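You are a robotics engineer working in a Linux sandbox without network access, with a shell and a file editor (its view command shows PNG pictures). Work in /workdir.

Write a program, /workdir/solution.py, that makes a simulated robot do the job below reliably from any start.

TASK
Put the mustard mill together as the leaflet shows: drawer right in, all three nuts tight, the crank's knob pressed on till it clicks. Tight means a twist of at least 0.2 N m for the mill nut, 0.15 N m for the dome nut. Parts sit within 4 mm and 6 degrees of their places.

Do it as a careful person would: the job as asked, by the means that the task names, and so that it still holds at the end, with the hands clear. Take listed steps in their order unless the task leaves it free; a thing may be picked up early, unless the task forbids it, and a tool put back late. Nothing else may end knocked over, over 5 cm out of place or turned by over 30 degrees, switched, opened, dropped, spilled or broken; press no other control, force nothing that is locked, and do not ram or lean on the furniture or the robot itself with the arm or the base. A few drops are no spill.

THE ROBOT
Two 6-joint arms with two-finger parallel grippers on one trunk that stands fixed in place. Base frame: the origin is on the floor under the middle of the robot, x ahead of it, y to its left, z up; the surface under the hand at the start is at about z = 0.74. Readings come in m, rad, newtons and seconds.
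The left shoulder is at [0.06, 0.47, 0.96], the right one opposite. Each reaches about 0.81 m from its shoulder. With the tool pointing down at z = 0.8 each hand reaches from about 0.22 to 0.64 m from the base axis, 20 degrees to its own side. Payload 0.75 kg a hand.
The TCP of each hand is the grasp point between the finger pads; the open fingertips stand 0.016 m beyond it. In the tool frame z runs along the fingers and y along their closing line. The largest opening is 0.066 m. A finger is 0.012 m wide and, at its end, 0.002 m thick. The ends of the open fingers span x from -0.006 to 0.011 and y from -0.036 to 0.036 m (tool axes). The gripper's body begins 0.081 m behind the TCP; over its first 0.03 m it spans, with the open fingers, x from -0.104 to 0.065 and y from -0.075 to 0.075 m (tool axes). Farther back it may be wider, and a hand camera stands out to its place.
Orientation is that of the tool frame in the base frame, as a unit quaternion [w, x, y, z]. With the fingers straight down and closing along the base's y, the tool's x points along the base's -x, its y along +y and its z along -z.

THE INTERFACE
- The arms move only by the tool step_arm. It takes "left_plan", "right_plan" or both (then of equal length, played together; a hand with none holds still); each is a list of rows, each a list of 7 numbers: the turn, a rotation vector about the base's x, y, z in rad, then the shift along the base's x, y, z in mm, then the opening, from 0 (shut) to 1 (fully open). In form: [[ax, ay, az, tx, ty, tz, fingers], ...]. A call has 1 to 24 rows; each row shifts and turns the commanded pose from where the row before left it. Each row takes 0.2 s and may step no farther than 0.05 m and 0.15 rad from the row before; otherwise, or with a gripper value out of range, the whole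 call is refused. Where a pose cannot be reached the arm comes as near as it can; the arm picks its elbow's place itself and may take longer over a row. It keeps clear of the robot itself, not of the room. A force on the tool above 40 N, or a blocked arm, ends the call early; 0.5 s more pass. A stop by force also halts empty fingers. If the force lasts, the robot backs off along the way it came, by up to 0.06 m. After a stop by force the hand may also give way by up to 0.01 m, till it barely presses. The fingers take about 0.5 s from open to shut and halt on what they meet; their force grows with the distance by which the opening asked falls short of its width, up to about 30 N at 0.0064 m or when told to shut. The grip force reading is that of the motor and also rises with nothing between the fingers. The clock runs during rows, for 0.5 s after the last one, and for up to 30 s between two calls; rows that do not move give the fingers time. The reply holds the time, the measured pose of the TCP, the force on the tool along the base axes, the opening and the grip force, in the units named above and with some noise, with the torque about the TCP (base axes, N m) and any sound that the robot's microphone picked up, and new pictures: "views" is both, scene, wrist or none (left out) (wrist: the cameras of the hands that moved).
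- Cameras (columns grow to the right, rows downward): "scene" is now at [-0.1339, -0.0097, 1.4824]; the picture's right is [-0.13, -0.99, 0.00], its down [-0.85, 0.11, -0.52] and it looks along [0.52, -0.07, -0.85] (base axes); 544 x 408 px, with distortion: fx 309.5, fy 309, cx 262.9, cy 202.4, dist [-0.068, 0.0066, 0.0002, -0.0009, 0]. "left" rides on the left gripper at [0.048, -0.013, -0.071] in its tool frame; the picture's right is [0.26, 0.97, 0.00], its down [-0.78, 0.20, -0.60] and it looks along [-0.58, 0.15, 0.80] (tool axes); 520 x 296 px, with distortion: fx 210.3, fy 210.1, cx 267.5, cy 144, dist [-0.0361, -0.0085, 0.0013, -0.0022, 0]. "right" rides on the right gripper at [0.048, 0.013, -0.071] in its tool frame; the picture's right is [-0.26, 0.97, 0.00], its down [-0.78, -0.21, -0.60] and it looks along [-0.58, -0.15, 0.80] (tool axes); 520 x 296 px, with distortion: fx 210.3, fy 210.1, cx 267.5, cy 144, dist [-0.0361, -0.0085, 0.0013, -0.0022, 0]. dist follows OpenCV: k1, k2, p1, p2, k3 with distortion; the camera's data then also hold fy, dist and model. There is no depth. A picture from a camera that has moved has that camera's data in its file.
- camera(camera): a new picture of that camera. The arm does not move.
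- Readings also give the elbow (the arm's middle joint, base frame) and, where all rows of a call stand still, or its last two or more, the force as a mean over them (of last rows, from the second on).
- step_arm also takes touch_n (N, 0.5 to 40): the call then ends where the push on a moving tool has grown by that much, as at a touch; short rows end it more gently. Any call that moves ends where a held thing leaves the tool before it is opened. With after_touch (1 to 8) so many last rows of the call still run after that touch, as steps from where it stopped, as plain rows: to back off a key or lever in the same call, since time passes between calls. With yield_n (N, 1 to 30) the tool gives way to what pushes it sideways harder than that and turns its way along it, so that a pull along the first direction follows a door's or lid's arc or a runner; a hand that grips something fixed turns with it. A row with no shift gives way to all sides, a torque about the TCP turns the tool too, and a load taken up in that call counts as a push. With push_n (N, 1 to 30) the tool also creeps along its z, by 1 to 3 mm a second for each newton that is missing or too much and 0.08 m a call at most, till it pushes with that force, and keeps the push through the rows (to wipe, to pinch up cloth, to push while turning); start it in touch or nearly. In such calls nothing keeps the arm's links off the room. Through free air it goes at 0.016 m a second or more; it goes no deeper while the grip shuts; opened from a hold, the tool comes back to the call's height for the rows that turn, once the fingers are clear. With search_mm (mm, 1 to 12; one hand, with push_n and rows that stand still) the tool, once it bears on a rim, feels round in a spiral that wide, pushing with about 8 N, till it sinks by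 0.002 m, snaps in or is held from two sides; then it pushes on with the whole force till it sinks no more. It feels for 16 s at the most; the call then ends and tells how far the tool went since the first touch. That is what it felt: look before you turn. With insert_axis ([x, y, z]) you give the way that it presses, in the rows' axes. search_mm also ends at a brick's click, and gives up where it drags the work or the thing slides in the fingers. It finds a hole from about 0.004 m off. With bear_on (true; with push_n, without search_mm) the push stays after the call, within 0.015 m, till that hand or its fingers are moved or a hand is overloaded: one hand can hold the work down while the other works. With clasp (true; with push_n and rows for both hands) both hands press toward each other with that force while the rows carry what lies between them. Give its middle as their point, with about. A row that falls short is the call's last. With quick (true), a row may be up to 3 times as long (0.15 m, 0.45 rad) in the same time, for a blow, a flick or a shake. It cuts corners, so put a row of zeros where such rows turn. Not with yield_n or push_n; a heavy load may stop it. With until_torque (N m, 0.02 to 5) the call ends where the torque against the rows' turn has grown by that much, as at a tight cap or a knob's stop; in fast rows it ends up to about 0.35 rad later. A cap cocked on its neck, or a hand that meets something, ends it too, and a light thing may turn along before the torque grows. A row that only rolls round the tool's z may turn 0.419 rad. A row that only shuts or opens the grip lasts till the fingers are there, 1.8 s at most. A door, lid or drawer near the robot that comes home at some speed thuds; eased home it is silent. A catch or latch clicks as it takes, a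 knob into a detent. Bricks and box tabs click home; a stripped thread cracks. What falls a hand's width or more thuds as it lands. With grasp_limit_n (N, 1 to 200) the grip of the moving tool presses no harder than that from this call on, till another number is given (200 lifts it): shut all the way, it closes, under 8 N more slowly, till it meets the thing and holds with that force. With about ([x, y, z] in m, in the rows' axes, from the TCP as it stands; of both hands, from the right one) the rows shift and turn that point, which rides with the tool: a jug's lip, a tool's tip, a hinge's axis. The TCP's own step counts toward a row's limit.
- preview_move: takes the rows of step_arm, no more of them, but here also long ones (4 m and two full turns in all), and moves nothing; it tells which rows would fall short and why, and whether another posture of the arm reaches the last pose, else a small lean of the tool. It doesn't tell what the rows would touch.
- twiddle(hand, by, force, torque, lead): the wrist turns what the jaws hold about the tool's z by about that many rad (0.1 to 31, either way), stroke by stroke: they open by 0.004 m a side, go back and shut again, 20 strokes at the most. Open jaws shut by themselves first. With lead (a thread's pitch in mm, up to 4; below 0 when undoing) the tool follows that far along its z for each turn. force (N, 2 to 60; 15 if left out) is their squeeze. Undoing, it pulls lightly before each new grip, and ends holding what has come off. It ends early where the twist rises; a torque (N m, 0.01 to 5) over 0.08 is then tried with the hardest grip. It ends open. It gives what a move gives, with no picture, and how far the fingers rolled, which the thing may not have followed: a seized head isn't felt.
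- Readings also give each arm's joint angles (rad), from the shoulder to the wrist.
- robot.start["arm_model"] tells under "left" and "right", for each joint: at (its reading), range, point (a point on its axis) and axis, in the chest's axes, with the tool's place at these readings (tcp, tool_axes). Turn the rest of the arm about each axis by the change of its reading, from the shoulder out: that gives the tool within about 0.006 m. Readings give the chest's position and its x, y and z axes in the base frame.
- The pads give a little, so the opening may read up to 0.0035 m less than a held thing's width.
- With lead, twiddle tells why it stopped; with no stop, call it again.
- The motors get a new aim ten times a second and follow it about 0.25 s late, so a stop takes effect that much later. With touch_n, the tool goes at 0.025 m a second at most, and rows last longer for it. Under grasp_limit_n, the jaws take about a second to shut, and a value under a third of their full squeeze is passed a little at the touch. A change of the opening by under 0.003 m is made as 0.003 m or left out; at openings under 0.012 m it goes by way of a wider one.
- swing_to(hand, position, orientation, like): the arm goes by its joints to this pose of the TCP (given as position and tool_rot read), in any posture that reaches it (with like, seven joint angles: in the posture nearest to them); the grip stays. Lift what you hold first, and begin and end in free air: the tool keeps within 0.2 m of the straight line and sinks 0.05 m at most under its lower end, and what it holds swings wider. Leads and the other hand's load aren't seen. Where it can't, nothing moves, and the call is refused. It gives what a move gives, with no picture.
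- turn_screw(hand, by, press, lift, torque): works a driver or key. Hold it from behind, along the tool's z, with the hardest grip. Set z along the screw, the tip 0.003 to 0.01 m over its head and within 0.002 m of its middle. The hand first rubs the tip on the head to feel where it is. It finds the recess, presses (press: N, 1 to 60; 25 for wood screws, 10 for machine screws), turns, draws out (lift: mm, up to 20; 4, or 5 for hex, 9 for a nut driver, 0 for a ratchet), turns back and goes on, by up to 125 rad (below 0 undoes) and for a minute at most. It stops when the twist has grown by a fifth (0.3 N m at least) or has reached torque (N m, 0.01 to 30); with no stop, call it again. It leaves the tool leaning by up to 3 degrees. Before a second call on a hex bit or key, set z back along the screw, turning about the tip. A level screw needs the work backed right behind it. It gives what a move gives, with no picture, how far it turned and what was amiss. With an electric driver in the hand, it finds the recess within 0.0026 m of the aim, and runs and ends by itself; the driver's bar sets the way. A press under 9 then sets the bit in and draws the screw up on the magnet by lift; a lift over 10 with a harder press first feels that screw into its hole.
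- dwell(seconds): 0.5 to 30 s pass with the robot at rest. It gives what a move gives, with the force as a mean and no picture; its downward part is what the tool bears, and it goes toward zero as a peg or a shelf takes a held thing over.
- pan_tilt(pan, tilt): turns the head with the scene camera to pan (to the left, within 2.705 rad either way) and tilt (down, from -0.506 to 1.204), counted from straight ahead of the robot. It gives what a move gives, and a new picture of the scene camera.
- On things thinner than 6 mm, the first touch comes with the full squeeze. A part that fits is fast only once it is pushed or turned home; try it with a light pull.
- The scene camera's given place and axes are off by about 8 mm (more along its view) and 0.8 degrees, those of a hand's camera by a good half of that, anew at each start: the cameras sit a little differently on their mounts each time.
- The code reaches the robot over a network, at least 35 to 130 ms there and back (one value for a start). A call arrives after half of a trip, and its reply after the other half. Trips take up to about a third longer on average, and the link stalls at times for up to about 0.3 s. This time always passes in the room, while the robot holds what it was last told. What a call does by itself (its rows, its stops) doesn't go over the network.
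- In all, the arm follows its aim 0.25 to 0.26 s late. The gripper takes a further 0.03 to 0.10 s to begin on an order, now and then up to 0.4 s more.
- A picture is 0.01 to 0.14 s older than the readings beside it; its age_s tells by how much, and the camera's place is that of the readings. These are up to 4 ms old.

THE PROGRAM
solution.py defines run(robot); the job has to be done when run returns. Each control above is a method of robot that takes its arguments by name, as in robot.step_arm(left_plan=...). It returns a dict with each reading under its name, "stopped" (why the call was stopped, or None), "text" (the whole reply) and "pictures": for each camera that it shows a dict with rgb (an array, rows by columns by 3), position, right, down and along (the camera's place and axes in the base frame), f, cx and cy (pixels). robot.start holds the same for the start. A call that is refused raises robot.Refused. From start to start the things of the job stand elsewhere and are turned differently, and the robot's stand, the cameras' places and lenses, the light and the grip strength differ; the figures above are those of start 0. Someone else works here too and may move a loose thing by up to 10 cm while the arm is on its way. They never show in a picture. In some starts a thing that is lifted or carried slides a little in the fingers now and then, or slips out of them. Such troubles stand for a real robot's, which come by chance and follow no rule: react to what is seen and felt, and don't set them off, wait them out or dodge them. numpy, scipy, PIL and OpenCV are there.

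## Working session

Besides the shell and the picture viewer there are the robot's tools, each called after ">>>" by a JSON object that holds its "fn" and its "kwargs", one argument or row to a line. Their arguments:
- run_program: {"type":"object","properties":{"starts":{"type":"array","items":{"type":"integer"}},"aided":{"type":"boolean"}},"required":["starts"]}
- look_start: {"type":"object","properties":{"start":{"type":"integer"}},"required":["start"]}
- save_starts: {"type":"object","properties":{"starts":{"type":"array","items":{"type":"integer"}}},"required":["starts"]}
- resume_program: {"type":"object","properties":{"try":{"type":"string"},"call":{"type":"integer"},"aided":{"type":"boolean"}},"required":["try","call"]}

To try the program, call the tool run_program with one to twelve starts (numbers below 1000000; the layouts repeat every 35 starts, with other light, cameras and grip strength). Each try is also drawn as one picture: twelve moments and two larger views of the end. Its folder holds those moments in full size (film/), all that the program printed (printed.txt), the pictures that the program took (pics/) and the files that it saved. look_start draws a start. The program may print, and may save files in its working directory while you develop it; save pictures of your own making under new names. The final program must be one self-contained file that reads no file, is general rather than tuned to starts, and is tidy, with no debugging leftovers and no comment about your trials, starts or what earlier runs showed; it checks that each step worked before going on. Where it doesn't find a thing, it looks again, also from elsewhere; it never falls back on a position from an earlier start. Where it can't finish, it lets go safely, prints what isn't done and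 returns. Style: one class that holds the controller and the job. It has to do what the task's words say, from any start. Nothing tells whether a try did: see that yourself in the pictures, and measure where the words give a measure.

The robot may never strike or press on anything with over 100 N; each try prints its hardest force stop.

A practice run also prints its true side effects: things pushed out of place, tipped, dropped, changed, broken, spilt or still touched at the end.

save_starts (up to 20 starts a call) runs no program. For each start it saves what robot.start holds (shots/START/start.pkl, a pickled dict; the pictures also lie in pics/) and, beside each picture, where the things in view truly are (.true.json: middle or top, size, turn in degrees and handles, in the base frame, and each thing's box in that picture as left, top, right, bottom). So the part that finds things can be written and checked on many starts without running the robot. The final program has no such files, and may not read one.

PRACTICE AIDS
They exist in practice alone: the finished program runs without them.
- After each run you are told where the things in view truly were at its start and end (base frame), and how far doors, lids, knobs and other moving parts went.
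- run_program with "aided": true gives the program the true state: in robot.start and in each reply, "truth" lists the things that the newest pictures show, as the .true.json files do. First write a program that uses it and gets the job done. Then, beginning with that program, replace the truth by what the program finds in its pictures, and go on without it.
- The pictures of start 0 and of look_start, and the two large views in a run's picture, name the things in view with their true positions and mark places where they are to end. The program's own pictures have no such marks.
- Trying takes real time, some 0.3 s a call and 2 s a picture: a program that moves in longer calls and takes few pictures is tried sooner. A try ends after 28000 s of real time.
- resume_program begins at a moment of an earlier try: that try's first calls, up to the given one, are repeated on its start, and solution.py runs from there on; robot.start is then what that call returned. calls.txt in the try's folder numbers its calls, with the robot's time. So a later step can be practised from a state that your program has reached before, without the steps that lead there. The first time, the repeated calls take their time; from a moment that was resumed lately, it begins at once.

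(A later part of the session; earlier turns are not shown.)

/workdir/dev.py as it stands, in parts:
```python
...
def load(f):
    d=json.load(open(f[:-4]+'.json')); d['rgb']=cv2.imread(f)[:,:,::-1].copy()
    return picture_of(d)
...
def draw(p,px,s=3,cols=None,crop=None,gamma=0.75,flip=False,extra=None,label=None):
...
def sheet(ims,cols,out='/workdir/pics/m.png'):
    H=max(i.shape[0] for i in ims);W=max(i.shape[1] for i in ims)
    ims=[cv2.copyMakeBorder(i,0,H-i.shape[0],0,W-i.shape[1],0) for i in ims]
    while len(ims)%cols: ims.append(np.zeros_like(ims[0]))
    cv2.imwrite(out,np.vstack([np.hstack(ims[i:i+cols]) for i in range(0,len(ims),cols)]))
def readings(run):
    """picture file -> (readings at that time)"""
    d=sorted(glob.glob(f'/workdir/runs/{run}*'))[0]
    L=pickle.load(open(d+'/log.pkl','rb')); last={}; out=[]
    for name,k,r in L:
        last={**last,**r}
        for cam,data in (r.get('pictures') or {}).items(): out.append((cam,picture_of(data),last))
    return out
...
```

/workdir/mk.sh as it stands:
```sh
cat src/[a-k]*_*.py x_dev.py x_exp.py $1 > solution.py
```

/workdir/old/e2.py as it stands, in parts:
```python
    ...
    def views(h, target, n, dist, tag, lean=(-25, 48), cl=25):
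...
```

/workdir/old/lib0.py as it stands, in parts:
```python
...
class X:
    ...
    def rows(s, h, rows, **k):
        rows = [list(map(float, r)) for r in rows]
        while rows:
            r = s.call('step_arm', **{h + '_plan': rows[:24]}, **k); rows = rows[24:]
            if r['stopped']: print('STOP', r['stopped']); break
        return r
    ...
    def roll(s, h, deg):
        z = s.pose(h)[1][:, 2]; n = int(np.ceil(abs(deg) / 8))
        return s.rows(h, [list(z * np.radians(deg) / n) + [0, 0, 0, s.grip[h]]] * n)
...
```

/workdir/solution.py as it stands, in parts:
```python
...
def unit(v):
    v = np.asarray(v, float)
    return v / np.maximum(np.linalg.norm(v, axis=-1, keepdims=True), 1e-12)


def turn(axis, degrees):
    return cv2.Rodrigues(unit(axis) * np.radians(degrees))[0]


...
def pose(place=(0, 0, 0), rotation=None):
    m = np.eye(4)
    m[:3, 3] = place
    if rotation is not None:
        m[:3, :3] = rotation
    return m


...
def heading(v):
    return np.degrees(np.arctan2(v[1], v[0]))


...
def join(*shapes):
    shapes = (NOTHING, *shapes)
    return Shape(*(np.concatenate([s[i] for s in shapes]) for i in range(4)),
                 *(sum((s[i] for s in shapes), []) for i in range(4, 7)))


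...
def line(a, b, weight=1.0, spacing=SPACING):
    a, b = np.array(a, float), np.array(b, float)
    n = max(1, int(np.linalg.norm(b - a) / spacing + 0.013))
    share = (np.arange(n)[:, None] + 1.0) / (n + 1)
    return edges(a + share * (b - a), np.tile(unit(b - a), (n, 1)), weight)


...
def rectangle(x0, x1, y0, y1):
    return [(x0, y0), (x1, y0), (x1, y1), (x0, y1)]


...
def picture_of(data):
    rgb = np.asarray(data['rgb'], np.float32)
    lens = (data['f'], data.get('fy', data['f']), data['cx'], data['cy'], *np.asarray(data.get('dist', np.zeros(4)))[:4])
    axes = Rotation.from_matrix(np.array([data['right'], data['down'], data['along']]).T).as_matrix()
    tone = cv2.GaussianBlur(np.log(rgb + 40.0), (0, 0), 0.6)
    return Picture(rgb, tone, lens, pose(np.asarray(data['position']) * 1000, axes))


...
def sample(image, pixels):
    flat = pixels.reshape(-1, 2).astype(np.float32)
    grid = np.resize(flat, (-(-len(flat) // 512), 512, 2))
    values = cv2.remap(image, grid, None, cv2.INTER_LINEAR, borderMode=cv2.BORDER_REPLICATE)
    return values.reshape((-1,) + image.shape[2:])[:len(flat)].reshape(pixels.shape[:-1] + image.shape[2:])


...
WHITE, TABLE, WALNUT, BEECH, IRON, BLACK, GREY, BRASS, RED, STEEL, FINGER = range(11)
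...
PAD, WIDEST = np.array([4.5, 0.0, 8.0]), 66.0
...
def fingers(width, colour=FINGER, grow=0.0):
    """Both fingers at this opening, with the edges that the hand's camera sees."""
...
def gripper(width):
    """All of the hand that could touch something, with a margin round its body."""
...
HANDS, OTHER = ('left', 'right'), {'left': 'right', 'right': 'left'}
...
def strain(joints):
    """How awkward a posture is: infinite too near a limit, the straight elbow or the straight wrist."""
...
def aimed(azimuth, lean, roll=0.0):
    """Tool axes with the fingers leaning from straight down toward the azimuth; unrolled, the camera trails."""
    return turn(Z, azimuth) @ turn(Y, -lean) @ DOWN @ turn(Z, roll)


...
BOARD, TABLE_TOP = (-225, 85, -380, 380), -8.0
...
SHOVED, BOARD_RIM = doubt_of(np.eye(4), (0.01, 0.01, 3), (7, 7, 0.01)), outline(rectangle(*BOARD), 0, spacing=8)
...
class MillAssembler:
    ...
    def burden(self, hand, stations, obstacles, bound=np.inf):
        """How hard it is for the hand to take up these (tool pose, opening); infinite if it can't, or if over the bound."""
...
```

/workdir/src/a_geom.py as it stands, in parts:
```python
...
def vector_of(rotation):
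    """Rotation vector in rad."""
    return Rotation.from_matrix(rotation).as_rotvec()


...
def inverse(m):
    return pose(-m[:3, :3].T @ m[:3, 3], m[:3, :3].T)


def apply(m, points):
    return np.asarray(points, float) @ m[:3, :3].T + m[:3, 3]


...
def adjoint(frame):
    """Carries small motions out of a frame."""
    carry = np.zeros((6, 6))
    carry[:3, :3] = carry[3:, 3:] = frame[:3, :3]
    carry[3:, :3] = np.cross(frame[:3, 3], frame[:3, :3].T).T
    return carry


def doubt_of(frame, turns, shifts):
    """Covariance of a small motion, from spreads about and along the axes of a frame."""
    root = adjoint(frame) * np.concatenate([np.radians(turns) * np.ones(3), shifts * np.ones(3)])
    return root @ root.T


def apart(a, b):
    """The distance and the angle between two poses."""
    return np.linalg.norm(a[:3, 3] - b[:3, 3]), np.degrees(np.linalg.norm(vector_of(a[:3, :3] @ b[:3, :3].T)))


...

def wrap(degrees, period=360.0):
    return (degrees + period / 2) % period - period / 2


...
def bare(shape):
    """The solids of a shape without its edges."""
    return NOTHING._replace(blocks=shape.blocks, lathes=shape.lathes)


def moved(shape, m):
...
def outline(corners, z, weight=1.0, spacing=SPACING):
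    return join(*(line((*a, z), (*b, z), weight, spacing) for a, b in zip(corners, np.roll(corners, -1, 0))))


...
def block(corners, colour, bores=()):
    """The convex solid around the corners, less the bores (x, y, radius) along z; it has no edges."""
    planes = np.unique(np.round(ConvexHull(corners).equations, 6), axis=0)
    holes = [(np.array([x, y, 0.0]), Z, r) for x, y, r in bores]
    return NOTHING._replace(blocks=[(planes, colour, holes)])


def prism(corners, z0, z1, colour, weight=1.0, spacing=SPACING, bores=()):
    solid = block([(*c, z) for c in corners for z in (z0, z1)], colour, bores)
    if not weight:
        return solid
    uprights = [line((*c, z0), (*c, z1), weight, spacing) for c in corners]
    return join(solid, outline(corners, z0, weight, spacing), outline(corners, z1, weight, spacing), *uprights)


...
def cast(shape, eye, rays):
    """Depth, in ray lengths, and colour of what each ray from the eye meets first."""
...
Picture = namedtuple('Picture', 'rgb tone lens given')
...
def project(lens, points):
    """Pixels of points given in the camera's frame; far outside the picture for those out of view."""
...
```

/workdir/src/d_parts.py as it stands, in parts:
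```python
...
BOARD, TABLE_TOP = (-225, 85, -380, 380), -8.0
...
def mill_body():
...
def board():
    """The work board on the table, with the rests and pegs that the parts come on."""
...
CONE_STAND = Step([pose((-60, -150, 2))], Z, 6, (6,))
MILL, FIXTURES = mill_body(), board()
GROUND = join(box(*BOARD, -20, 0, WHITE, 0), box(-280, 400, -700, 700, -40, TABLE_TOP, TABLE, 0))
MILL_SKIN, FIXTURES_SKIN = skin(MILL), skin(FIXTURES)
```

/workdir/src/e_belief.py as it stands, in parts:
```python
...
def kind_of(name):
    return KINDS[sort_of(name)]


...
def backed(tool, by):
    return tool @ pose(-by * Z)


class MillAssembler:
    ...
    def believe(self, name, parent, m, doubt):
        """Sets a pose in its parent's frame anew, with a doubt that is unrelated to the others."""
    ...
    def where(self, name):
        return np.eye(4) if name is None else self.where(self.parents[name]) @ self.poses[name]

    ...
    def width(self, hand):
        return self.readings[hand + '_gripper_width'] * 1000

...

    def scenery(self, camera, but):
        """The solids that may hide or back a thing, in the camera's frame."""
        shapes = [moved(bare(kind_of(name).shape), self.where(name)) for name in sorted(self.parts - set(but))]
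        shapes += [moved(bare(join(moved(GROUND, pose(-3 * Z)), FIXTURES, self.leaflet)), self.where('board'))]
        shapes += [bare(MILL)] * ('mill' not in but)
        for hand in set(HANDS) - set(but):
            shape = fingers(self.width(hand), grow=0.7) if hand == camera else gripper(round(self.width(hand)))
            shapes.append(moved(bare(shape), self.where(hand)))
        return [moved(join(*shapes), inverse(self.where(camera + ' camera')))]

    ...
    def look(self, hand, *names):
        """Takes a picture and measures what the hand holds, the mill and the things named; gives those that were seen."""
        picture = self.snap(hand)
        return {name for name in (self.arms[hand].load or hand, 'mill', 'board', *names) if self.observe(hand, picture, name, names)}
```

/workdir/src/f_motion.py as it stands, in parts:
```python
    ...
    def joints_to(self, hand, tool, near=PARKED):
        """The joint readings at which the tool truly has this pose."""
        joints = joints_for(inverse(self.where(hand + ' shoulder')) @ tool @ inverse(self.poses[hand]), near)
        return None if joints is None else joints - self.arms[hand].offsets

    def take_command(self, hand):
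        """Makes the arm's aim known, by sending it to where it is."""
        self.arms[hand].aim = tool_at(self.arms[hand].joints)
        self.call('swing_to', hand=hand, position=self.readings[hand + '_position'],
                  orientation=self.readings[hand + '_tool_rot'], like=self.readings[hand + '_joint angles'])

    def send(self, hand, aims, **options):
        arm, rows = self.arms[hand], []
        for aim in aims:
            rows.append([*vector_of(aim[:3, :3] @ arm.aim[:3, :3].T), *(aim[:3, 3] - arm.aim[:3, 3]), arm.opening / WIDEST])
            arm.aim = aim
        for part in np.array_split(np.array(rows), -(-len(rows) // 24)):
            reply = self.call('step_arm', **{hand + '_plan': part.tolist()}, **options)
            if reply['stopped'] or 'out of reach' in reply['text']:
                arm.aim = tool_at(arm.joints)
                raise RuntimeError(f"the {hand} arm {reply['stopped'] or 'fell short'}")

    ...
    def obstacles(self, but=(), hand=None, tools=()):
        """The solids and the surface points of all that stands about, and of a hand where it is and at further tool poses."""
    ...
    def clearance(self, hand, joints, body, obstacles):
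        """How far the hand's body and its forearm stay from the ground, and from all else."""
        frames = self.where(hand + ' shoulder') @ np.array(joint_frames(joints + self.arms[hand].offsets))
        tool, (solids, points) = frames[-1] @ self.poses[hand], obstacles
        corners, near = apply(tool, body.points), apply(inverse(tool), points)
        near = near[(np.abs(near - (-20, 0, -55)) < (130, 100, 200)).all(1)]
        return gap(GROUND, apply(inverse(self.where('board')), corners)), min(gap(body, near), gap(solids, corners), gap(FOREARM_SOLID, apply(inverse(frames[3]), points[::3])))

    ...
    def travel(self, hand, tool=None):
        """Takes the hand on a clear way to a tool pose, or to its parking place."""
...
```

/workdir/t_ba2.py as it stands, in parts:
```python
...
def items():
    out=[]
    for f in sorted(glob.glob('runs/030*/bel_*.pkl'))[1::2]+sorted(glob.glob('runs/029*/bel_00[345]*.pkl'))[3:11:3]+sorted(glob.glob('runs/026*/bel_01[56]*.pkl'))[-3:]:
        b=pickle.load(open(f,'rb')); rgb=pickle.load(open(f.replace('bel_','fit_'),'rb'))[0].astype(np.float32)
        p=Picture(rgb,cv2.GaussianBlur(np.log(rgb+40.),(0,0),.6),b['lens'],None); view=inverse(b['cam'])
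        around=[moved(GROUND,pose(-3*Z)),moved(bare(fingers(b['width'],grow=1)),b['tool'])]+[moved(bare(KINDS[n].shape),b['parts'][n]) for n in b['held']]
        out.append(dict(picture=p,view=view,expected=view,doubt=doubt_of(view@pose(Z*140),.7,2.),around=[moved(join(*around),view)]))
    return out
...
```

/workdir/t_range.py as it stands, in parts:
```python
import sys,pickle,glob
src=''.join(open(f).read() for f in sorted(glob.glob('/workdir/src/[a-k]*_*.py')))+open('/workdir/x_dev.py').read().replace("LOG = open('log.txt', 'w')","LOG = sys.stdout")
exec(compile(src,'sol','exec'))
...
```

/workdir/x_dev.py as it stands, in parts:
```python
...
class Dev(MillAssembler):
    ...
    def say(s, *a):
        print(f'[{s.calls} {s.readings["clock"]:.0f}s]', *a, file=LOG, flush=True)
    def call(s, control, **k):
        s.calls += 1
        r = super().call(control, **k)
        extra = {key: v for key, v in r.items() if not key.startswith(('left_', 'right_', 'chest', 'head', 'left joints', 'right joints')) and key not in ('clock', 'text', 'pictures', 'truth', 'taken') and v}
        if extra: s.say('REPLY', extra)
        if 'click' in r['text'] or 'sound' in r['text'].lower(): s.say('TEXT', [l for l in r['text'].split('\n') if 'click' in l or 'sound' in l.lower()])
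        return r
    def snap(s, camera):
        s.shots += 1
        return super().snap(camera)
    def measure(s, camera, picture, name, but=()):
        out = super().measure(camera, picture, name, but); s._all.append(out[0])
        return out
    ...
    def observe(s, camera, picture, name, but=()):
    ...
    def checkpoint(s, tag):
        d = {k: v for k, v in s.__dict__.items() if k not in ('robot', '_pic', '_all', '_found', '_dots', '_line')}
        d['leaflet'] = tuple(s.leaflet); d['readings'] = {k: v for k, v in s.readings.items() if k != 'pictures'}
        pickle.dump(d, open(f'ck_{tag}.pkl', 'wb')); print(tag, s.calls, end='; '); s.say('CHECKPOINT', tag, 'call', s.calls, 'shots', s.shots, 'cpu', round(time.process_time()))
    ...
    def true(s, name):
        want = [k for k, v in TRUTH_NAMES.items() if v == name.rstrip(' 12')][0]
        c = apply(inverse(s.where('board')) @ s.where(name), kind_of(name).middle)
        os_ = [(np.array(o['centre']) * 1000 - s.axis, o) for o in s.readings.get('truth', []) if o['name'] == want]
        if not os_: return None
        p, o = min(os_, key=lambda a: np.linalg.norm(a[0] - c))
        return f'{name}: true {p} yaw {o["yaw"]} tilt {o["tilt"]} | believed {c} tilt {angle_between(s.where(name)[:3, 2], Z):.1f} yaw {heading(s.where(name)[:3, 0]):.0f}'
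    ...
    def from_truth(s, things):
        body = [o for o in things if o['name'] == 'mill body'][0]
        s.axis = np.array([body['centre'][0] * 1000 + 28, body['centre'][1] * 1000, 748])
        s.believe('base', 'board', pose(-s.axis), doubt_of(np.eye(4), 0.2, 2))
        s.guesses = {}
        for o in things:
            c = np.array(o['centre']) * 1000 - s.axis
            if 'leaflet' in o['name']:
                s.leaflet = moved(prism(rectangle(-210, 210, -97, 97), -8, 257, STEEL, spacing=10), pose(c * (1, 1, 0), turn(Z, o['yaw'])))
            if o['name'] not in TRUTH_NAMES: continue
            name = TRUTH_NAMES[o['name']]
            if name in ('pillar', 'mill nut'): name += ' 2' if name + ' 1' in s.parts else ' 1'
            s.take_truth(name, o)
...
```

```bash
cd /workdir && cat > t_lf.py <<'EOF'
from dev import *
ims=[]
for k in (21,9,30,11,2,6):
    f=glob.glob(f'shots/{k}/pics/*scene.png')[0]; p=load(f)
    T=json.load(open(f[:-4]+'.true.json')); T=T if isinstance(T,list) else T['things']
    b=[o for o in T if o['name']=='mill body'][0]; ax=np.array([b['centre'][0]*1000+28,b['centre'][1]*1000,748])
    c=project(p.lens,apply(inverse(p.given),ax+(120,-100,60)))
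    lf=[o for o in T if 'leaflet' in o['name']]
    print(k,ax,[(np.array(o['centre'])*1000-ax,o['yaw'],o['size']) for o in lf])
    pts=[project(p.lens,apply(inverse(p.given),np.array(o['centre'])*1000)) for o in T if 'pillar' in o['name']]
    ims.append(draw(p,pts,s=2.2,crop=(c[0]-110,c[1]-75,c[0]+90,c[1]+75),label=str(k)))
sheet(ims,3)
EOF
python t_lf.py
```

```text
21 [560. -17. 748.] []
9 [560. -17. 748.] []
30 [560. -17. 748.] []
11 [ 510. -117.  748.] []
2 [ 510. -117.  748.] []
6 [ 460. -117.  748.] [(array([243.,  69., 125.]), -80.0, [0.42, 0.193, 0.265])]
```

View /workdir/pics/m.png

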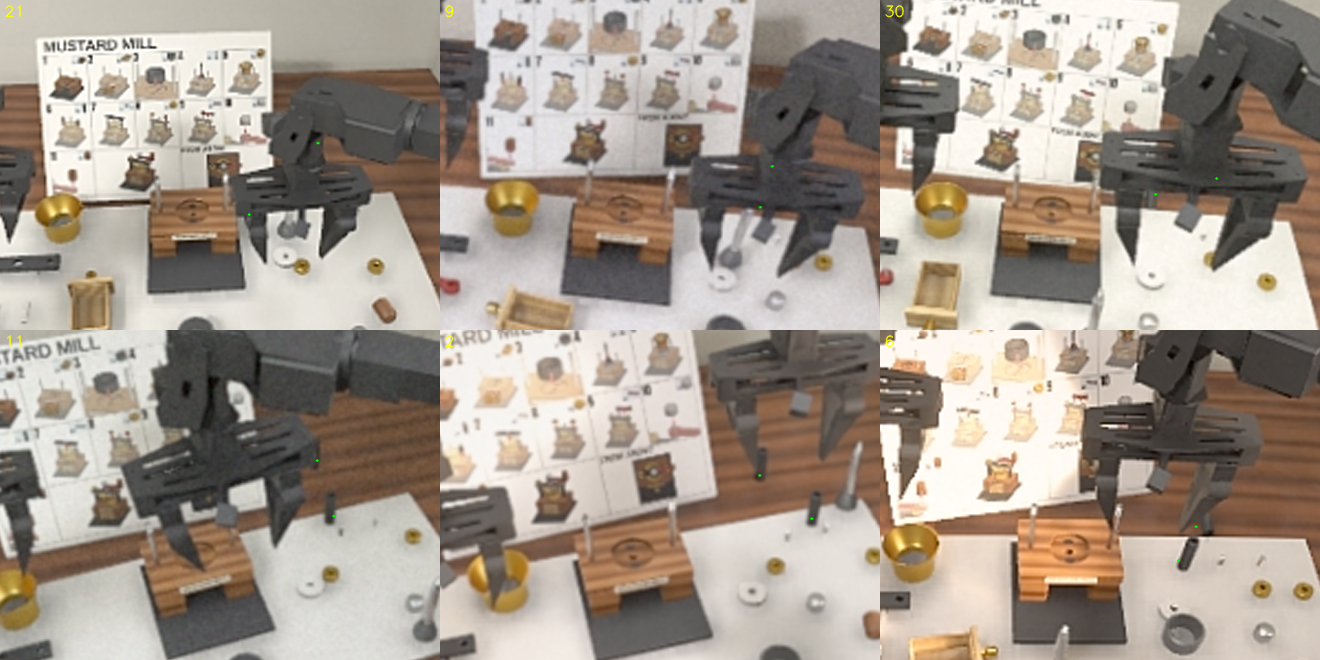

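```bash
cd /workdir && cat > t_lf2.py <<'EOF'
import sys,pickle,time,glob,json
exec(open('/workdir/solution.py').read())
from dev import draw, sheet
def shade(picture, view, image, points, places):
    return sample(image, project(picture.lens, apply(view, places[:, None] + points))).mean(1)
def lattice(*spans):
    return np.stack(np.meshgrid(*spans), -1).reshape(-1, len(spans)).astype(float)
def white_sheet(picture, view, corners, places, yaws):
    rim = join(*(line(a, b, spacing=25) for a, b in zip(corners, np.roll(corners, -1, 0))))
    inward = 9 * np.cross(unit(np.cross(corners[1] - corners[0], corners[2] - corners[1])), rim.tangents)
    blue = cv2.GaussianBlur(picture.tone[..., 2], (0, 0), 1.0)
    scores = np.array([shade(picture, view, blue, (rim.points + inward) @ turn(Z, yaw).T, places)
              - shade(picture, view, blue, (rim.points - inward) @ turn(Z, yaw).T, places) for yaw in yaws])
    i, j = np.unravel_index(scores.argmax(), scores.shape)
    return pose(places[j], turn(Z, yaws[i])), scores.max()
ims=[]
for k in range(38):
    st=pickle.load(open(f'shots/{k}/start.pkl','rb')); p=picture_of(st['pictures']['scene'])
    T=json.load(open(glob.glob(f'shots/{k}/pics/*scene.true.json')[0])); T=T if isinstance(T,list) else T['things']
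    b=[o for o in T if o['name']=='mill body'][0]; ax=np.array([b['centre'][0]*1000+28,b['centre'][1]*1000,748])
    t=time.time()
    m,sc=white_sheet(p,inverse(p.given),np.array([(*c,0) for c in rectangle(*BOARD)],float),lattice(range(330,680,7),range(-330,330,7),[748]),range(-12,13,3))
    view=inverse(p.given)@m
    L=np.array([(-97,-210,-8),(-97,210,-8),(37,210,257),(37,-210,257)],float)
    l,sl=white_sheet(p,view,L,lattice(range(170,320,5),range(-180,180,5),[0]),range(-18,19,2))
    lf=[o for o in T if 'leaflet' in o['name']]
    print(k,m[:3,3]-ax,round(heading(m[:3,0])),round(sc,2),'|',l[:3,3],round(heading(l[:3,0])),round(sl,2),[(np.array(o['centre'])*1000-ax,o['yaw']+90) for o in lf],round(time.time()-t,1))
    if lf and len(ims)<4:
        c=project(p.lens,apply(view,(120,0,60)))
        pts=apply(l,join(*(line(a, b, spacing=25) for a, b in zip(L, np.roll(L, -1, 0)))).points)
        ims.append(draw(p,project(p.lens,apply(view,np.concatenate([pts,BOARD_RIM.points[::3]]))),s=2,crop=(c[0]-150,c[1]-90,c[0]+150,c[1]+100),label=str(k)))
sheet(ims,2)
EOF
python t_lf2.py
```

```text
0 [ 9. 17.  0.] 0 0.54 | [255.   5.   0.] -10 0.4 [(array([241.,   6., 125.]), -10.0)] 0.4
1 [-13.   9.   0.] 0 0.65 | [245.  20.   0.] 6 0.36 [] 0.4
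2 [ 9. 18.  0.] 0 0.45 | [255.  25.   0.] 4 0.38 [] 0.4
3 [-12.  -4.   0.] 0 0.53 | [250. -15.   0.] 8 0.33 [] 0.4
4 [ 1. -5.  0.] 0 0.6 | [250. -20.   0.] 4 0.39 [] 0.4
5 [ -6. -19.   0.] 0 0.67 | [235. -75.   0.] 4 0.3 [] 0.4
6 [ 10. -17.   0.] 0 0.64 | [245.  80.   0.] 12 0.45 [(array([243.,  69., 125.]), 10.0)] 0.4
7 [-12.   9.   0.] 0 0.66 | [255.   5.   0.] 8 0.25 [(array([238.,   6., 125.]), 7.0)] 0.4
8 [-6. -5.  0.] 0 0.74 | [225.  75.   0.] 2 0.27 [] 0.4
9 [  1. -19.   0.] 0 0.62 | [255.  45.   0.] 10 0.43 [] 0.4
10 [ 1. -5.  0.] 0 0.63 | [220.  40.   0.] 4 0.26 [] 0.4
11 [16. -3.  0.] 0 0.66 | [250.  60.   0.] -6 0.38 [] 0.4
12 [  2. -10.   0.] 0 0.66 | [230. -30.   0.] 0 0.42 [(array([221., -32., 125.]), -2.0)] 0.4
13 [-12. -11.   0.] 0 0.65 | [245.  55.   0.] 4 0.34 [(array([236.,  58., 125.]), 2.0)] 0.4
14 [8. 2. 0.] 0 0.67 | [235.  70.   0.] -8 0.43 [] 0.4
15 [  1. -19.   0.] 0 0.73 | [240. -25.   0.] -8 0.32 [] 0.4
16 [-12.   5.   0.] 0 0.64 | [225. -70.   0.] 2 0.37 [(array([220., -72., 125.]), 5.0)] 0.4
17 [22. 16.  0.] 0 0.54 | [245.   5.   0.] -2 0.3 [] 0.4
18 [ 1. 16.  0.] 0 0.64 | [220.  10.   0.] 2 0.3 [] 0.4
19 [-20. -19.   0.] 0 0.69 | [225.  50.   0.] 2 0.32 [] 0.4
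20 [18. 12.  0.] 0 0.41 | [230.  40.   0.] 2 0.51 [(array([227.,  41., 125.]), 3.0)] 0.4
21 [ 1. -5.  0.] 0 0.61 | [220.  60.   0.] 0 0.42 [] 0.4
22 [-6.  2.  0.] 0 0.64 | [230.  10.   0.] 4 0.29 [] 0.4
23 [-6.  2.  0.] 0 0.67 | [250.  10.   0.] 10 0.23 [] 0.4
24 [  2. -11.   0.] 0 0.66 | [225. -85.   0.] -2 0.41 [(array([212., -85., 125.]), -3.0)] 0.4
25 [  1. -12.   0.] 0 0.67 | [225.  60.   0.] 2 0.44 [] 0.4
26 [29. -4.  0.] 0 0.49 | [245. -25.   0.] -4 0.34 [] 0.4
27 [  8. -12.   0.] 0 0.66 | [230. 115.   0.] 0 0.42 [] 0.4
28 [-13.   9.   0.] 0 0.63 | [240. -45.   0.] 2 0.32 [] 0.4
29 [-13. -18.   0.] 0 0.58 | [225.  45.   0.] 0 0.28 [] 0.4
30 [1. 9. 0.] 0 0.62 | [230.  50.   0.] -4 0.36 [] 0.4
31 [-5. 19.  0.] 0 0.67 | [240.  65.   0.] -10 0.56 [(array([238.,  67., 125.]), -9.0)] 0.4
32 [ 3. -5.  0.] 0 0.77 | [250.  -5.   0.] -12 0.26 [(array([239., -48., 125.]), -11.0)] 0.4
33 [15. -5.  0.] 0 0.69 | [250. -30.   0.] -10 0.41 [] 0.4
34 [15. -5.  0.] 0 0.64 | [250.  95.   0.] -8 0.26 [] 0.4
35 [-5.  3.  0.] 0 0.62 | [250.   5.   0.] -6 0.27 [] 0.4
36 [15.  9.  0.] 0 0.6 | [255.  25.   0.] 6 0.42 [] 0.4
37 [ 9. 11.  0.] 0 0.62 | [245.  50.   0.] 4 0.43 [(array([237.,  52., 125.]), 4.0)] 0.4
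```

View /workdir/pics/m.png

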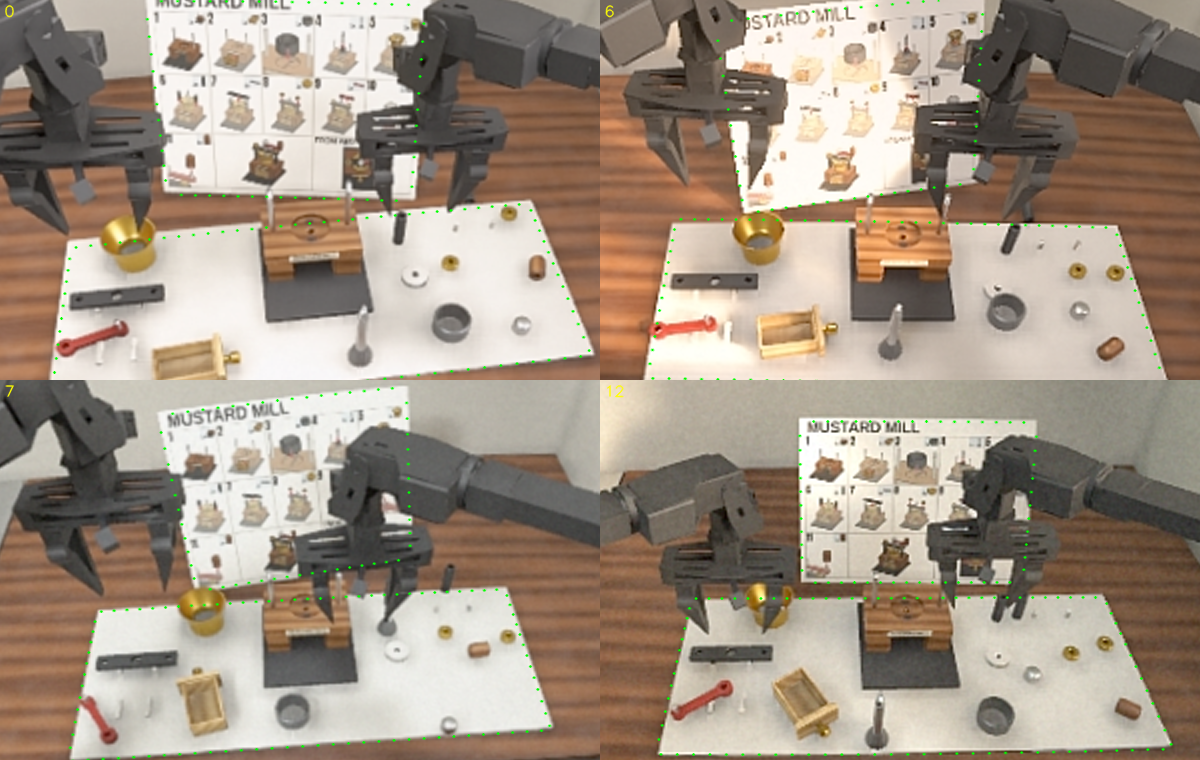

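```bash
cd /workdir && python - <<'EOF'
p='src/f_motion.py'; s=open(p).read(); p2='src/e_belief.py'; e=open(p2).read()
e=e.replace("""        for aim in aims:
            rows.append([*vector_of(aim[:3, :3] @ arm.aim[:3, :3].T), *(aim[:3, 3] - arm.aim[:3, 3]), arm.opening / WIDEST])
""","XX") if False else e
src = s if "def send(" in s else e
old="""            rows.append([*vector_of(aim[:3, :3] @ arm.aim[:3, :3].T), *(aim[:3, 3] - arm.aim[:3, 3]), arm.opening / WIDEST])
"""
new="""            count = int(max(np.divide(apart(aim, arm.aim), (48, 8)))) + 1
            change = np.concatenate([vector_of(aim[:3, :3] @ arm.aim[:3, :3].T), aim[:3, 3] - arm.aim[:3, 3]])
            rows += [[*change / count, arm.opening / WIDEST]] * count
"""
assert old in s
s=s.replace(old,new); open(p,'w').write(s)
p='src/d_parts.py'; s=open(p).read()
s=s.replace("MILL, FIXTURES = mill_body(), board()","""MILL, FIXTURES = mill_body(), board()
BOARD_TOP = np.array([(*corner, 0.0) for corner in rectangle(*BOARD)])
SHEET = np.array([(-87, -210, TABLE_TOP), (-87, 210, TABLE_TOP), (47, 210, 257), (47, -210, 257)])  # the leaflet's, on its stand
LEAFLET = join(block([*SHEET - 5 * X, *SHEET[:2] + 190 * X], STEEL), *(line(SHEET[i - 1], SHEET[i], spacing=8) for i in range(4)))""")
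open(p,'w').write(s)
p='src/a_geom.py'; s=open(p).read()
s=s.replace('''def wrap(degrees''','''def lattice(*spans):
    return np.stack(np.meshgrid(*spans), -1).reshape(-1, len(spans)).astype(float)


def wrap(degrees''')
open(p,'w').write(s)
EOF
cat > src/d_search.py <<'EOF'


# ---------------------------------------------------------------- searching pictures

# camera: its pose over the board; hands: their solids there at the time
View = namedtuple('View', 'picture camera hands')


def mean_over(image, lens, view, points, places):
    """For each place the mean of the image over the points, shifted to that place."""
    return sample(image, project(lens, apply(view, places[:, None] + points))).mean(1)


def white_sheet(picture, view, corners, places, yaws):
    """The pose at which a white quadrangle stands out most from what is round it, and by how much."""
    rim = join(*(line(corners[i - 1], corners[i], spacing=25) for i in range(4)))
    inward = 9 * np.cross(unit(np.cross(corners[1] - corners[0], corners[2] - corners[1])), rim.tangents)
    blue = cv2.GaussianBlur(picture.tone[..., 2], (0, 0), 1.0)
    inside, outside = (np.array([mean_over(blue, picture.lens, view, points @ turn(Z, yaw).T, places) for yaw in yaws])
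                       for points in (rim.points + inward, rim.points - inward))
    i, j = np.unravel_index((inside - outside).argmax(), inside.shape)
    return pose(places[j], turn(Z, yaws[i])), (inside - outside).max()
EOF
cat > src/i_find.py <<'EOF'

    # ------------------------------------------------------------ finding the mill and the parts

    def find_mill(self):
        """Finds the board and the leaflet with the head's camera, then the mill on the board with each hand's."""
        for pan, tilt in ((-0.1, 0.85), (-0.4, 0.95), (0.3, 0.95), (0.0, 0.65)):
            picture = picture_of(self.call('pan_tilt', pan=pan, tilt=tilt)['pictures']['scene'])
            board_, contrast = white_sheet(picture, inverse(picture.given), BOARD_TOP,
                                           lattice(range(300, 720, 7), range(-380, 380, 7), [748]), range(-15, 16, 3))
            if contrast > 0.35:
                break
        else:
            raise RuntimeError('the work board is not to be seen')
        self.believe('base', 'board', inverse(board_), adjoint(board_) @ doubt_of(np.eye(4), (0.3, 0.3, 2), (12, 12, 4)) @ adjoint(board_).T)
        self.believe('scene camera', 'base', picture.given, doubt_of(np.eye(4), 0.6, (5, 5, 8)))
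        for name in ('board', 'mill'):
            self.observe('scene', picture, name)
        view = inverse(self.where('scene camera'))
        self.leaflet = moved(LEAFLET, white_sheet(picture, view, SHEET, lattice(range(170, 320, 5), range(-200, 200, 5), [0]), range(-20, 21, 2))[0])
        for hand in HANDS:
            sightings = (seen for seen in self.survey([hand], MILL_SKIN[::40] * (1.2, 1.2, 1), 6, 0) if 'mill' in seen)
            if len(list(itertools.islice(sightings, 2))) < 2:
                raise RuntimeError(f"the {hand} hand's camera does not find the mill")

    def survey(self, hands, spots, most, enough=0.03):
        """Takes pictures from above, each from where it shows most of the spots not well seen so far; yields what each showed."""
        solids, options = self.obstacles()[0], []
        for hand, place, azimuth, lean in itertools.product(hands, lattice(range(-280, 121, 80), range(-400, 401, 80), [190]), range(0, 360, 30), (0, 25)):
            tool = pose(place, aimed(azimuth, lean))
            camera, cost = tool @ self.poses[hand + ' camera'], strain(self.joints_to(hand, tool))
            if cost < 2.5:
                rays = spots - camera[:3, 3]
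                ahead = rays @ camera[:3, :3]
                shown = (np.abs(ahead[:, :2]) < ahead[:, 2:] * (1.15, 0.62)).all(1) & (cast(moved(fingers(WIDEST, grow=3), tool), camera[:3, 3], rays)[0] > 1)
                options.append((hand, tool, shown * np.minimum(300 / np.linalg.norm(rays, axis=1), 1) ** 3 * (1 - cost / 10)))
        wanted = np.full(len(spots), 1 / len(spots))
        while options and most:
            hand, tool, worth = options.pop(np.argmax([worth @ wanted for _, _, worth in options]))
            if worth @ wanted < enough:
                return
            if self.burden(hand, [(backed(tool, -25), WIDEST)], self.obstacles()) == np.inf:
                continue
            if min(self.clearance(hand, self.joints_to(hand, tool), gripper(WIDEST), self.obstacles(hand=OTHER[hand]))) < 60:
                self.travel(OTHER[hand])
            self.arms[hand].opening = WIDEST
            self.travel(hand, tool)
            seen = self.look(hand)
            eye = self.where(hand + ' camera')[:3, 3]
            rays = spots - eye
            wanted = wanted * (1 - 0.7 * worth * ((1 - cast(solids, eye, rays)[0]) * np.linalg.norm(rays, axis=1) < 25))
            options = [option for option in options if apart(option[1], tool)[0] > 90]
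            most -= 1
            yield seen
EOF
python - <<'EOF'
p='/workdir/src/e_belief.py'; s=open(p).read()
old=s[s.index("    def scenery("):s.index("    def measure(")]
new='''    def furniture(self, but=()):
        """The solids of all that is on the table."""
        shapes = [moved(bare(kind_of(name).shape), self.where(name)) for name in sorted(self.parts - set(but))]
        shapes += [moved(bare(join(moved(GROUND, pose(-3 * Z)), FIXTURES, self.leaflet)), self.where('board'))]
        return join(*shapes, *[bare(MILL)] * ('mill' not in but))

    def hands_in_view(self, camera, but=()):
        shapes = {hand: fingers(self.width(hand), grow=0.7) if hand == camera else gripper(round(self.width(hand))) for hand in HANDS}
        return join(*(moved(bare(shape), self.where(hand)) for hand, shape in shapes.items() if hand not in but))

    def scenery(self, camera, but):
        """The solids that may hide or back a thing, in the camera's frame."""
        return [moved(join(self.furniture(but), self.hands_in_view(camera, but)), inverse(self.where(camera + ' camera')))]

'''
s=s.replace(old,new)
old=s[s.index("        picture = self.snap(hand)\n"):]
new='''        picture = self.snap(hand)
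        seen = {name for name in (self.arms[hand].load or hand, 'mill', 'board', *names) if self.observe(hand, picture, name, names)}
        over = inverse(self.where('board'))
        self.view = View(picture, over @ self.where(hand + ' camera'), moved(self.hands_in_view(hand), over))
        return seen
'''
s=s.replace(old,new); open(p,'w').write(s)
p='/workdir/x_dev.py'; s=open(p).read()
s=s.replace("'_pic', '_all',","'_pic', 'view', 'views', '_all',")
s=s.replace("s.leaflet = moved(prism(rectangle(-210, 210, -97, 97), -8, 257, STEEL, spacing=10), pose(c * (1, 1, 0), turn(Z, o['yaw'])))","s.leaflet = moved(LEAFLET, pose(c * (1, 1, 0), turn(Z, o['yaw'] + 90)))")
open(p,'w').write(s)
EOF
cat > e8.py <<'EOF'
def run(robot):
    s = Dev(robot); s.loud = 1; views = []
    look = s.look
    def keep(*a):
        seen = look(*a); v = s.view; views.append((tuple(v.picture), v.camera, tuple(v.hands), s.readings['truth'], a[0], seen)); return seen
    s.look = keep
    try:
        for h in HANDS: s.take_command(h)
        for h in HANDS: s.travel(h)
        s.find_mill(); s.say('MILL', inverse(s.where('base'))[:3, 3])
        n = len(views)
        list(s.survey(HANDS, lattice(range(-220, 101, 35), range(-380, 381, 35), [10]), 10)); m = len(views)
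        list(s.survey(HANDS, lattice(range(90, 260, 35), range(-380, -100, 35), [10]), 2))
        for h in HANDS: s.travel(h)
        s.call('camera', camera='scene')
        pickle.dump(dict(views=views, leaflet=tuple(s.leaflet), counts=(n, m), truth=s.readings['truth'], base=s.where('base')), open('views.pkl', 'wb'))
        print(n, m, len(views), inverse(s.where('base'))[:3, 3], round(time.process_time()))
    except Exception: traceback.print_exc(file=__import__('sys').stdout, limit=-2)
EOF
ls src; sh mk.sh e8.py && python -c "exec(open('solution.py').read())"
```

```text
a_geom.py
b_fit.py
c0_hand.py
d_arm.py
d_parts.py
d_search.py
e_belief.py
f_motion.py
g_handle.py
h_screw.py
i_find.py
```

>>> {"fn": "run_program", "kwargs": {
  "starts": [6,30],
  "aided": true
}}

```text
start 6: the program ran to its end; ended at 107 s after 46 calls; force stops 0; side effects: none; picture: runs/034_start6/film.png
truly, at the start (base frame, m): mill drawer middle [0.311, 0.04, 0.766], turned 8.0 degrees; grinding ring middle [0.354, -0.272, 0.761], turned -98.0 degrees; grinding cone middle [0.289, -0.094, 0.809], turned -31.0 degrees; brass hopper middle [0.482, 0.105, 0.773], turned -7.0 degrees; black pillar middle [0.579, -0.346, 0.749], turned 90.0 degrees; black pillar middle [0.483, -0.295, 0.777], turned -20.0 degrees; mill bridge middle [0.41, 0.173, 0.76], turned -90.0 degrees; red crank middle [0.325, 0.212, 0.767], turned -86.0 degrees; mill nut middle [0.436, -0.401, 0.755], turned -95.0 degrees; mill nut middle [0.433, -0.462, 0.755], turned -128.0 degrees; dome nut middle [0.36, -0.387, 0.757], turned -148.0 degrees; crank knob middle [0.289, -0.416, 0.761], turned 35.0 degrees; mill body middle [0.432, -0.117, 0.821], turned -90.0 degrees; mill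 work board middle [0.39, -0.117, 0.752], turned -90.0 degrees; mustard mill leaflet middle [0.703, -0.048, 0.873], turned -80.0 degrees
truly, at the end (base frame, m): mill drawer middle [0.311, 0.04, 0.766], turned 8.0 degrees; grinding ring middle [0.354, -0.272, 0.761], turned -98.0 degrees; grinding cone middle [0.289, -0.094, 0.809], turned -31.0 degrees; brass hopper middle [0.482, 0.105, 0.773], turned -7.0 degrees; black pillar middle [0.579, -0.346, 0.749], turned 90.0 degrees; black pillar middle [0.483, -0.295, 0.777], turned -20.0 degrees; mill bridge middle [0.41, 0.173, 0.76], turned -90.0 degrees; red crank middle [0.325, 0.212, 0.767], turned -86.0 degrees; mill nut middle [0.436, -0.401, 0.755], turned -95.0 degrees; mill nut middle [0.433, -0.462, 0.755], turned -128.0 degrees; dome nut middle [0.36, -0.387, 0.757], turned -148.0 degrees; crank knob middle [0.289, -0.416, 0.761], turned 35.0 degrees; steel tray middle [0.46, 0.655, 0.751], turned -90.0 degrees
4 14 16 [ 455.2 -115.5  750.9] 9

start 30: the program ran to its end; ended at 97 s after 44 calls; force stops 0; side effects: none; picture: runs/034_start30/film.png
truly, at the start (base frame, m): mill drawer middle [0.414, 0.133, 0.766], turned -90.0 degrees; grinding ring middle [0.363, 0.005, 0.761], turned -41.0 degrees; grinding cone middle [0.377, -0.078, 0.809], turned 70.0 degrees; brass hopper middle [0.575, 0.148, 0.773], turned -90.0 degrees; black pillar middle [0.714, -0.278, 0.769], turned -116.0 degrees; black pillar middle [0.668, -0.176, 0.765], turned -16.0 degrees; mill bridge middle [0.51, 0.273, 0.76], turned -90.0 degrees; red crank middle [0.431, 0.244, 0.768], turned -60.0 degrees; mill nut middle [0.541, -0.26, 0.755], turned -159.0 degrees; mill nut middle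 [0.507, -0.334, 0.755], turned -169.0 degrees; dome nut middle [0.417, -0.158, 0.757], turned 136.0 degrees; crank knob middle [0.372, -0.313, 0.761], turned 1.0 degrees; mill work board middle [0.49, -0.017, 0.752], turned -90.0 degrees; mill body middle [0.532, -0.017, 0.821], turned -90.0 degrees
truly, at the end (base frame, m): mill drawer middle [0.414, 0.133, 0.766], turned -90.0 degrees; grinding ring middle [0.363, 0.005, 0.761], turned -41.0 degrees; grinding cone middle [0.377, -0.078, 0.809], turned 70.0 degrees; brass hopper middle [0.575, 0.148, 0.773], turned -90.0 degrees; black pillar middle [0.714, -0.278, 0.769], turned -116.0 degrees; black pillar middle [0.668, -0.176, 0.765], turned -16.0 degrees; mill bridge middle [0.51, 0.273, 0.76], turned -90.0 degrees; red crank middle [0.431, 0.244, 0.768], turned -60.0 degrees; mill nut middle [0.541, -0.26, 0.755], turned -159.0 degrees; mill nut middle [0.507, -0.334, 0.755], turned -169.0 degrees; dome nut middle [0.417, -0.158, 0.757], turned 136.0 degrees; crank knob middle [0.372, -0.313, 0.761], turned 1.0 degrees
4 14 16 [559.6 -18.8 751.3] 8
```

```bash
cd /workdir && grep -h 'look\|MILL' runs/034_start6/log.txt | cut -c1-140; cat > t_v.py <<'EOF'
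from dev import *
D=pickle.load(open(glob.glob(f'runs/{sys.argv[1]}/views.pkl')[0],'rb'))
ims=[]
for pic_,cam,hands,truth,h,seen in D['views']:
    p=Picture(*pic_); ims.append(draw(p,project(p.lens,apply(inverse(cam),outline(rectangle(*BOARD),0,spacing=20).points)),s=0.65,gamma=1))
sheet(ims,4)
EOF
python t_v.py 034_start6
```

```text
[8 20s] look l left 0.87/150 6.8mm 0.6d; mill 0.71/351 8.8mm 4.6d; board 0.75/22 0.4mm 0.2d
[10 24s] look l left 0.93/150 0.3mm 0.2d; mill 0.76/355 4.7mm 0.4d; board 0.95/26 0.5mm 0.1d
[13 35s] look r right 0.83/150 5.4mm 0.5d; mill 0.67/415 8.7mm 4.1d; board 0.90/34 0.8mm 0.3d
[15 40s] look r right 0.89/152 0.1mm 0.3d; mill 0.63/372 1.4mm 0.2d; board 0.99/20 0.3mm 0.1d
[15 40s] MILL [ 452.4 -118.1  749.1]
[17 44s] look r right 0.91/150 0.1mm 0.1d; mill 0.68/346 3.1mm 0.4d; board 0.89/55 1.7mm 0.3d
[19 49s] look l left 0.89/150 0.1mm 0.2d; mill 0.75/255 2.3mm 0.2d; board 0.96/45 1.2mm 0.3d
[21 52s] look r right 0.86/150 0.1mm 0.1d; mill 0.68/251 2.3mm 0.4d; board 0.84/44 2.0mm 0.2d
[24 61s] look r right 0.87/150 0.1mm 0.2d; mill 0.64/401 1.0mm 0.2d; board 0.89/31 0.5mm 0.3d
[27 68s] look r right 0.83/152 0.4mm 0.1d; mill 0.69/395 1.9mm 0.2d; board 0.89/54 0.9mm 0.3d
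[30 74s] look r right 0.81/152 0.2mm 0.1d; mill 0.65/252 2.0mm 0.3d; board 0.77/57 2.1mm 0.3d
[32 78s] look r right 0.89/150 0.2mm 0.1d; mill 0.64/386 0.8mm 0.1d; board 0.88/30 0.1mm 0.1d
[34 82s] look r right 0.78/152 0.2mm 0.0d; mill 0.64/298 1.5mm 0.2d; board 0.97/28 0.3mm 0.2d
[36 87s] look l left 0.91/150 0.1mm 0.1d; mill 0.73/149 1.3mm 0.2d; board 0.86/45 0.9mm 0.3d
[38 90s] look l left 0.92/150 0.1mm 0.1d; mill 0.71/270 1.6mm 0.2d; board 0.84/33 0.3mm 0.1d
[40 94s] look r right 0.78/152 0.2mm 0.0d; mill 0.76/110 0.6mm 0.8d; board 0.95/24 0.4mm 0.1d
[42 97s] look r right 0.93/152 0.1mm 0.1d; mill! 0.83/11 0.5mm 0.1d; board 0.98/23 1.7mm 0.2d
```

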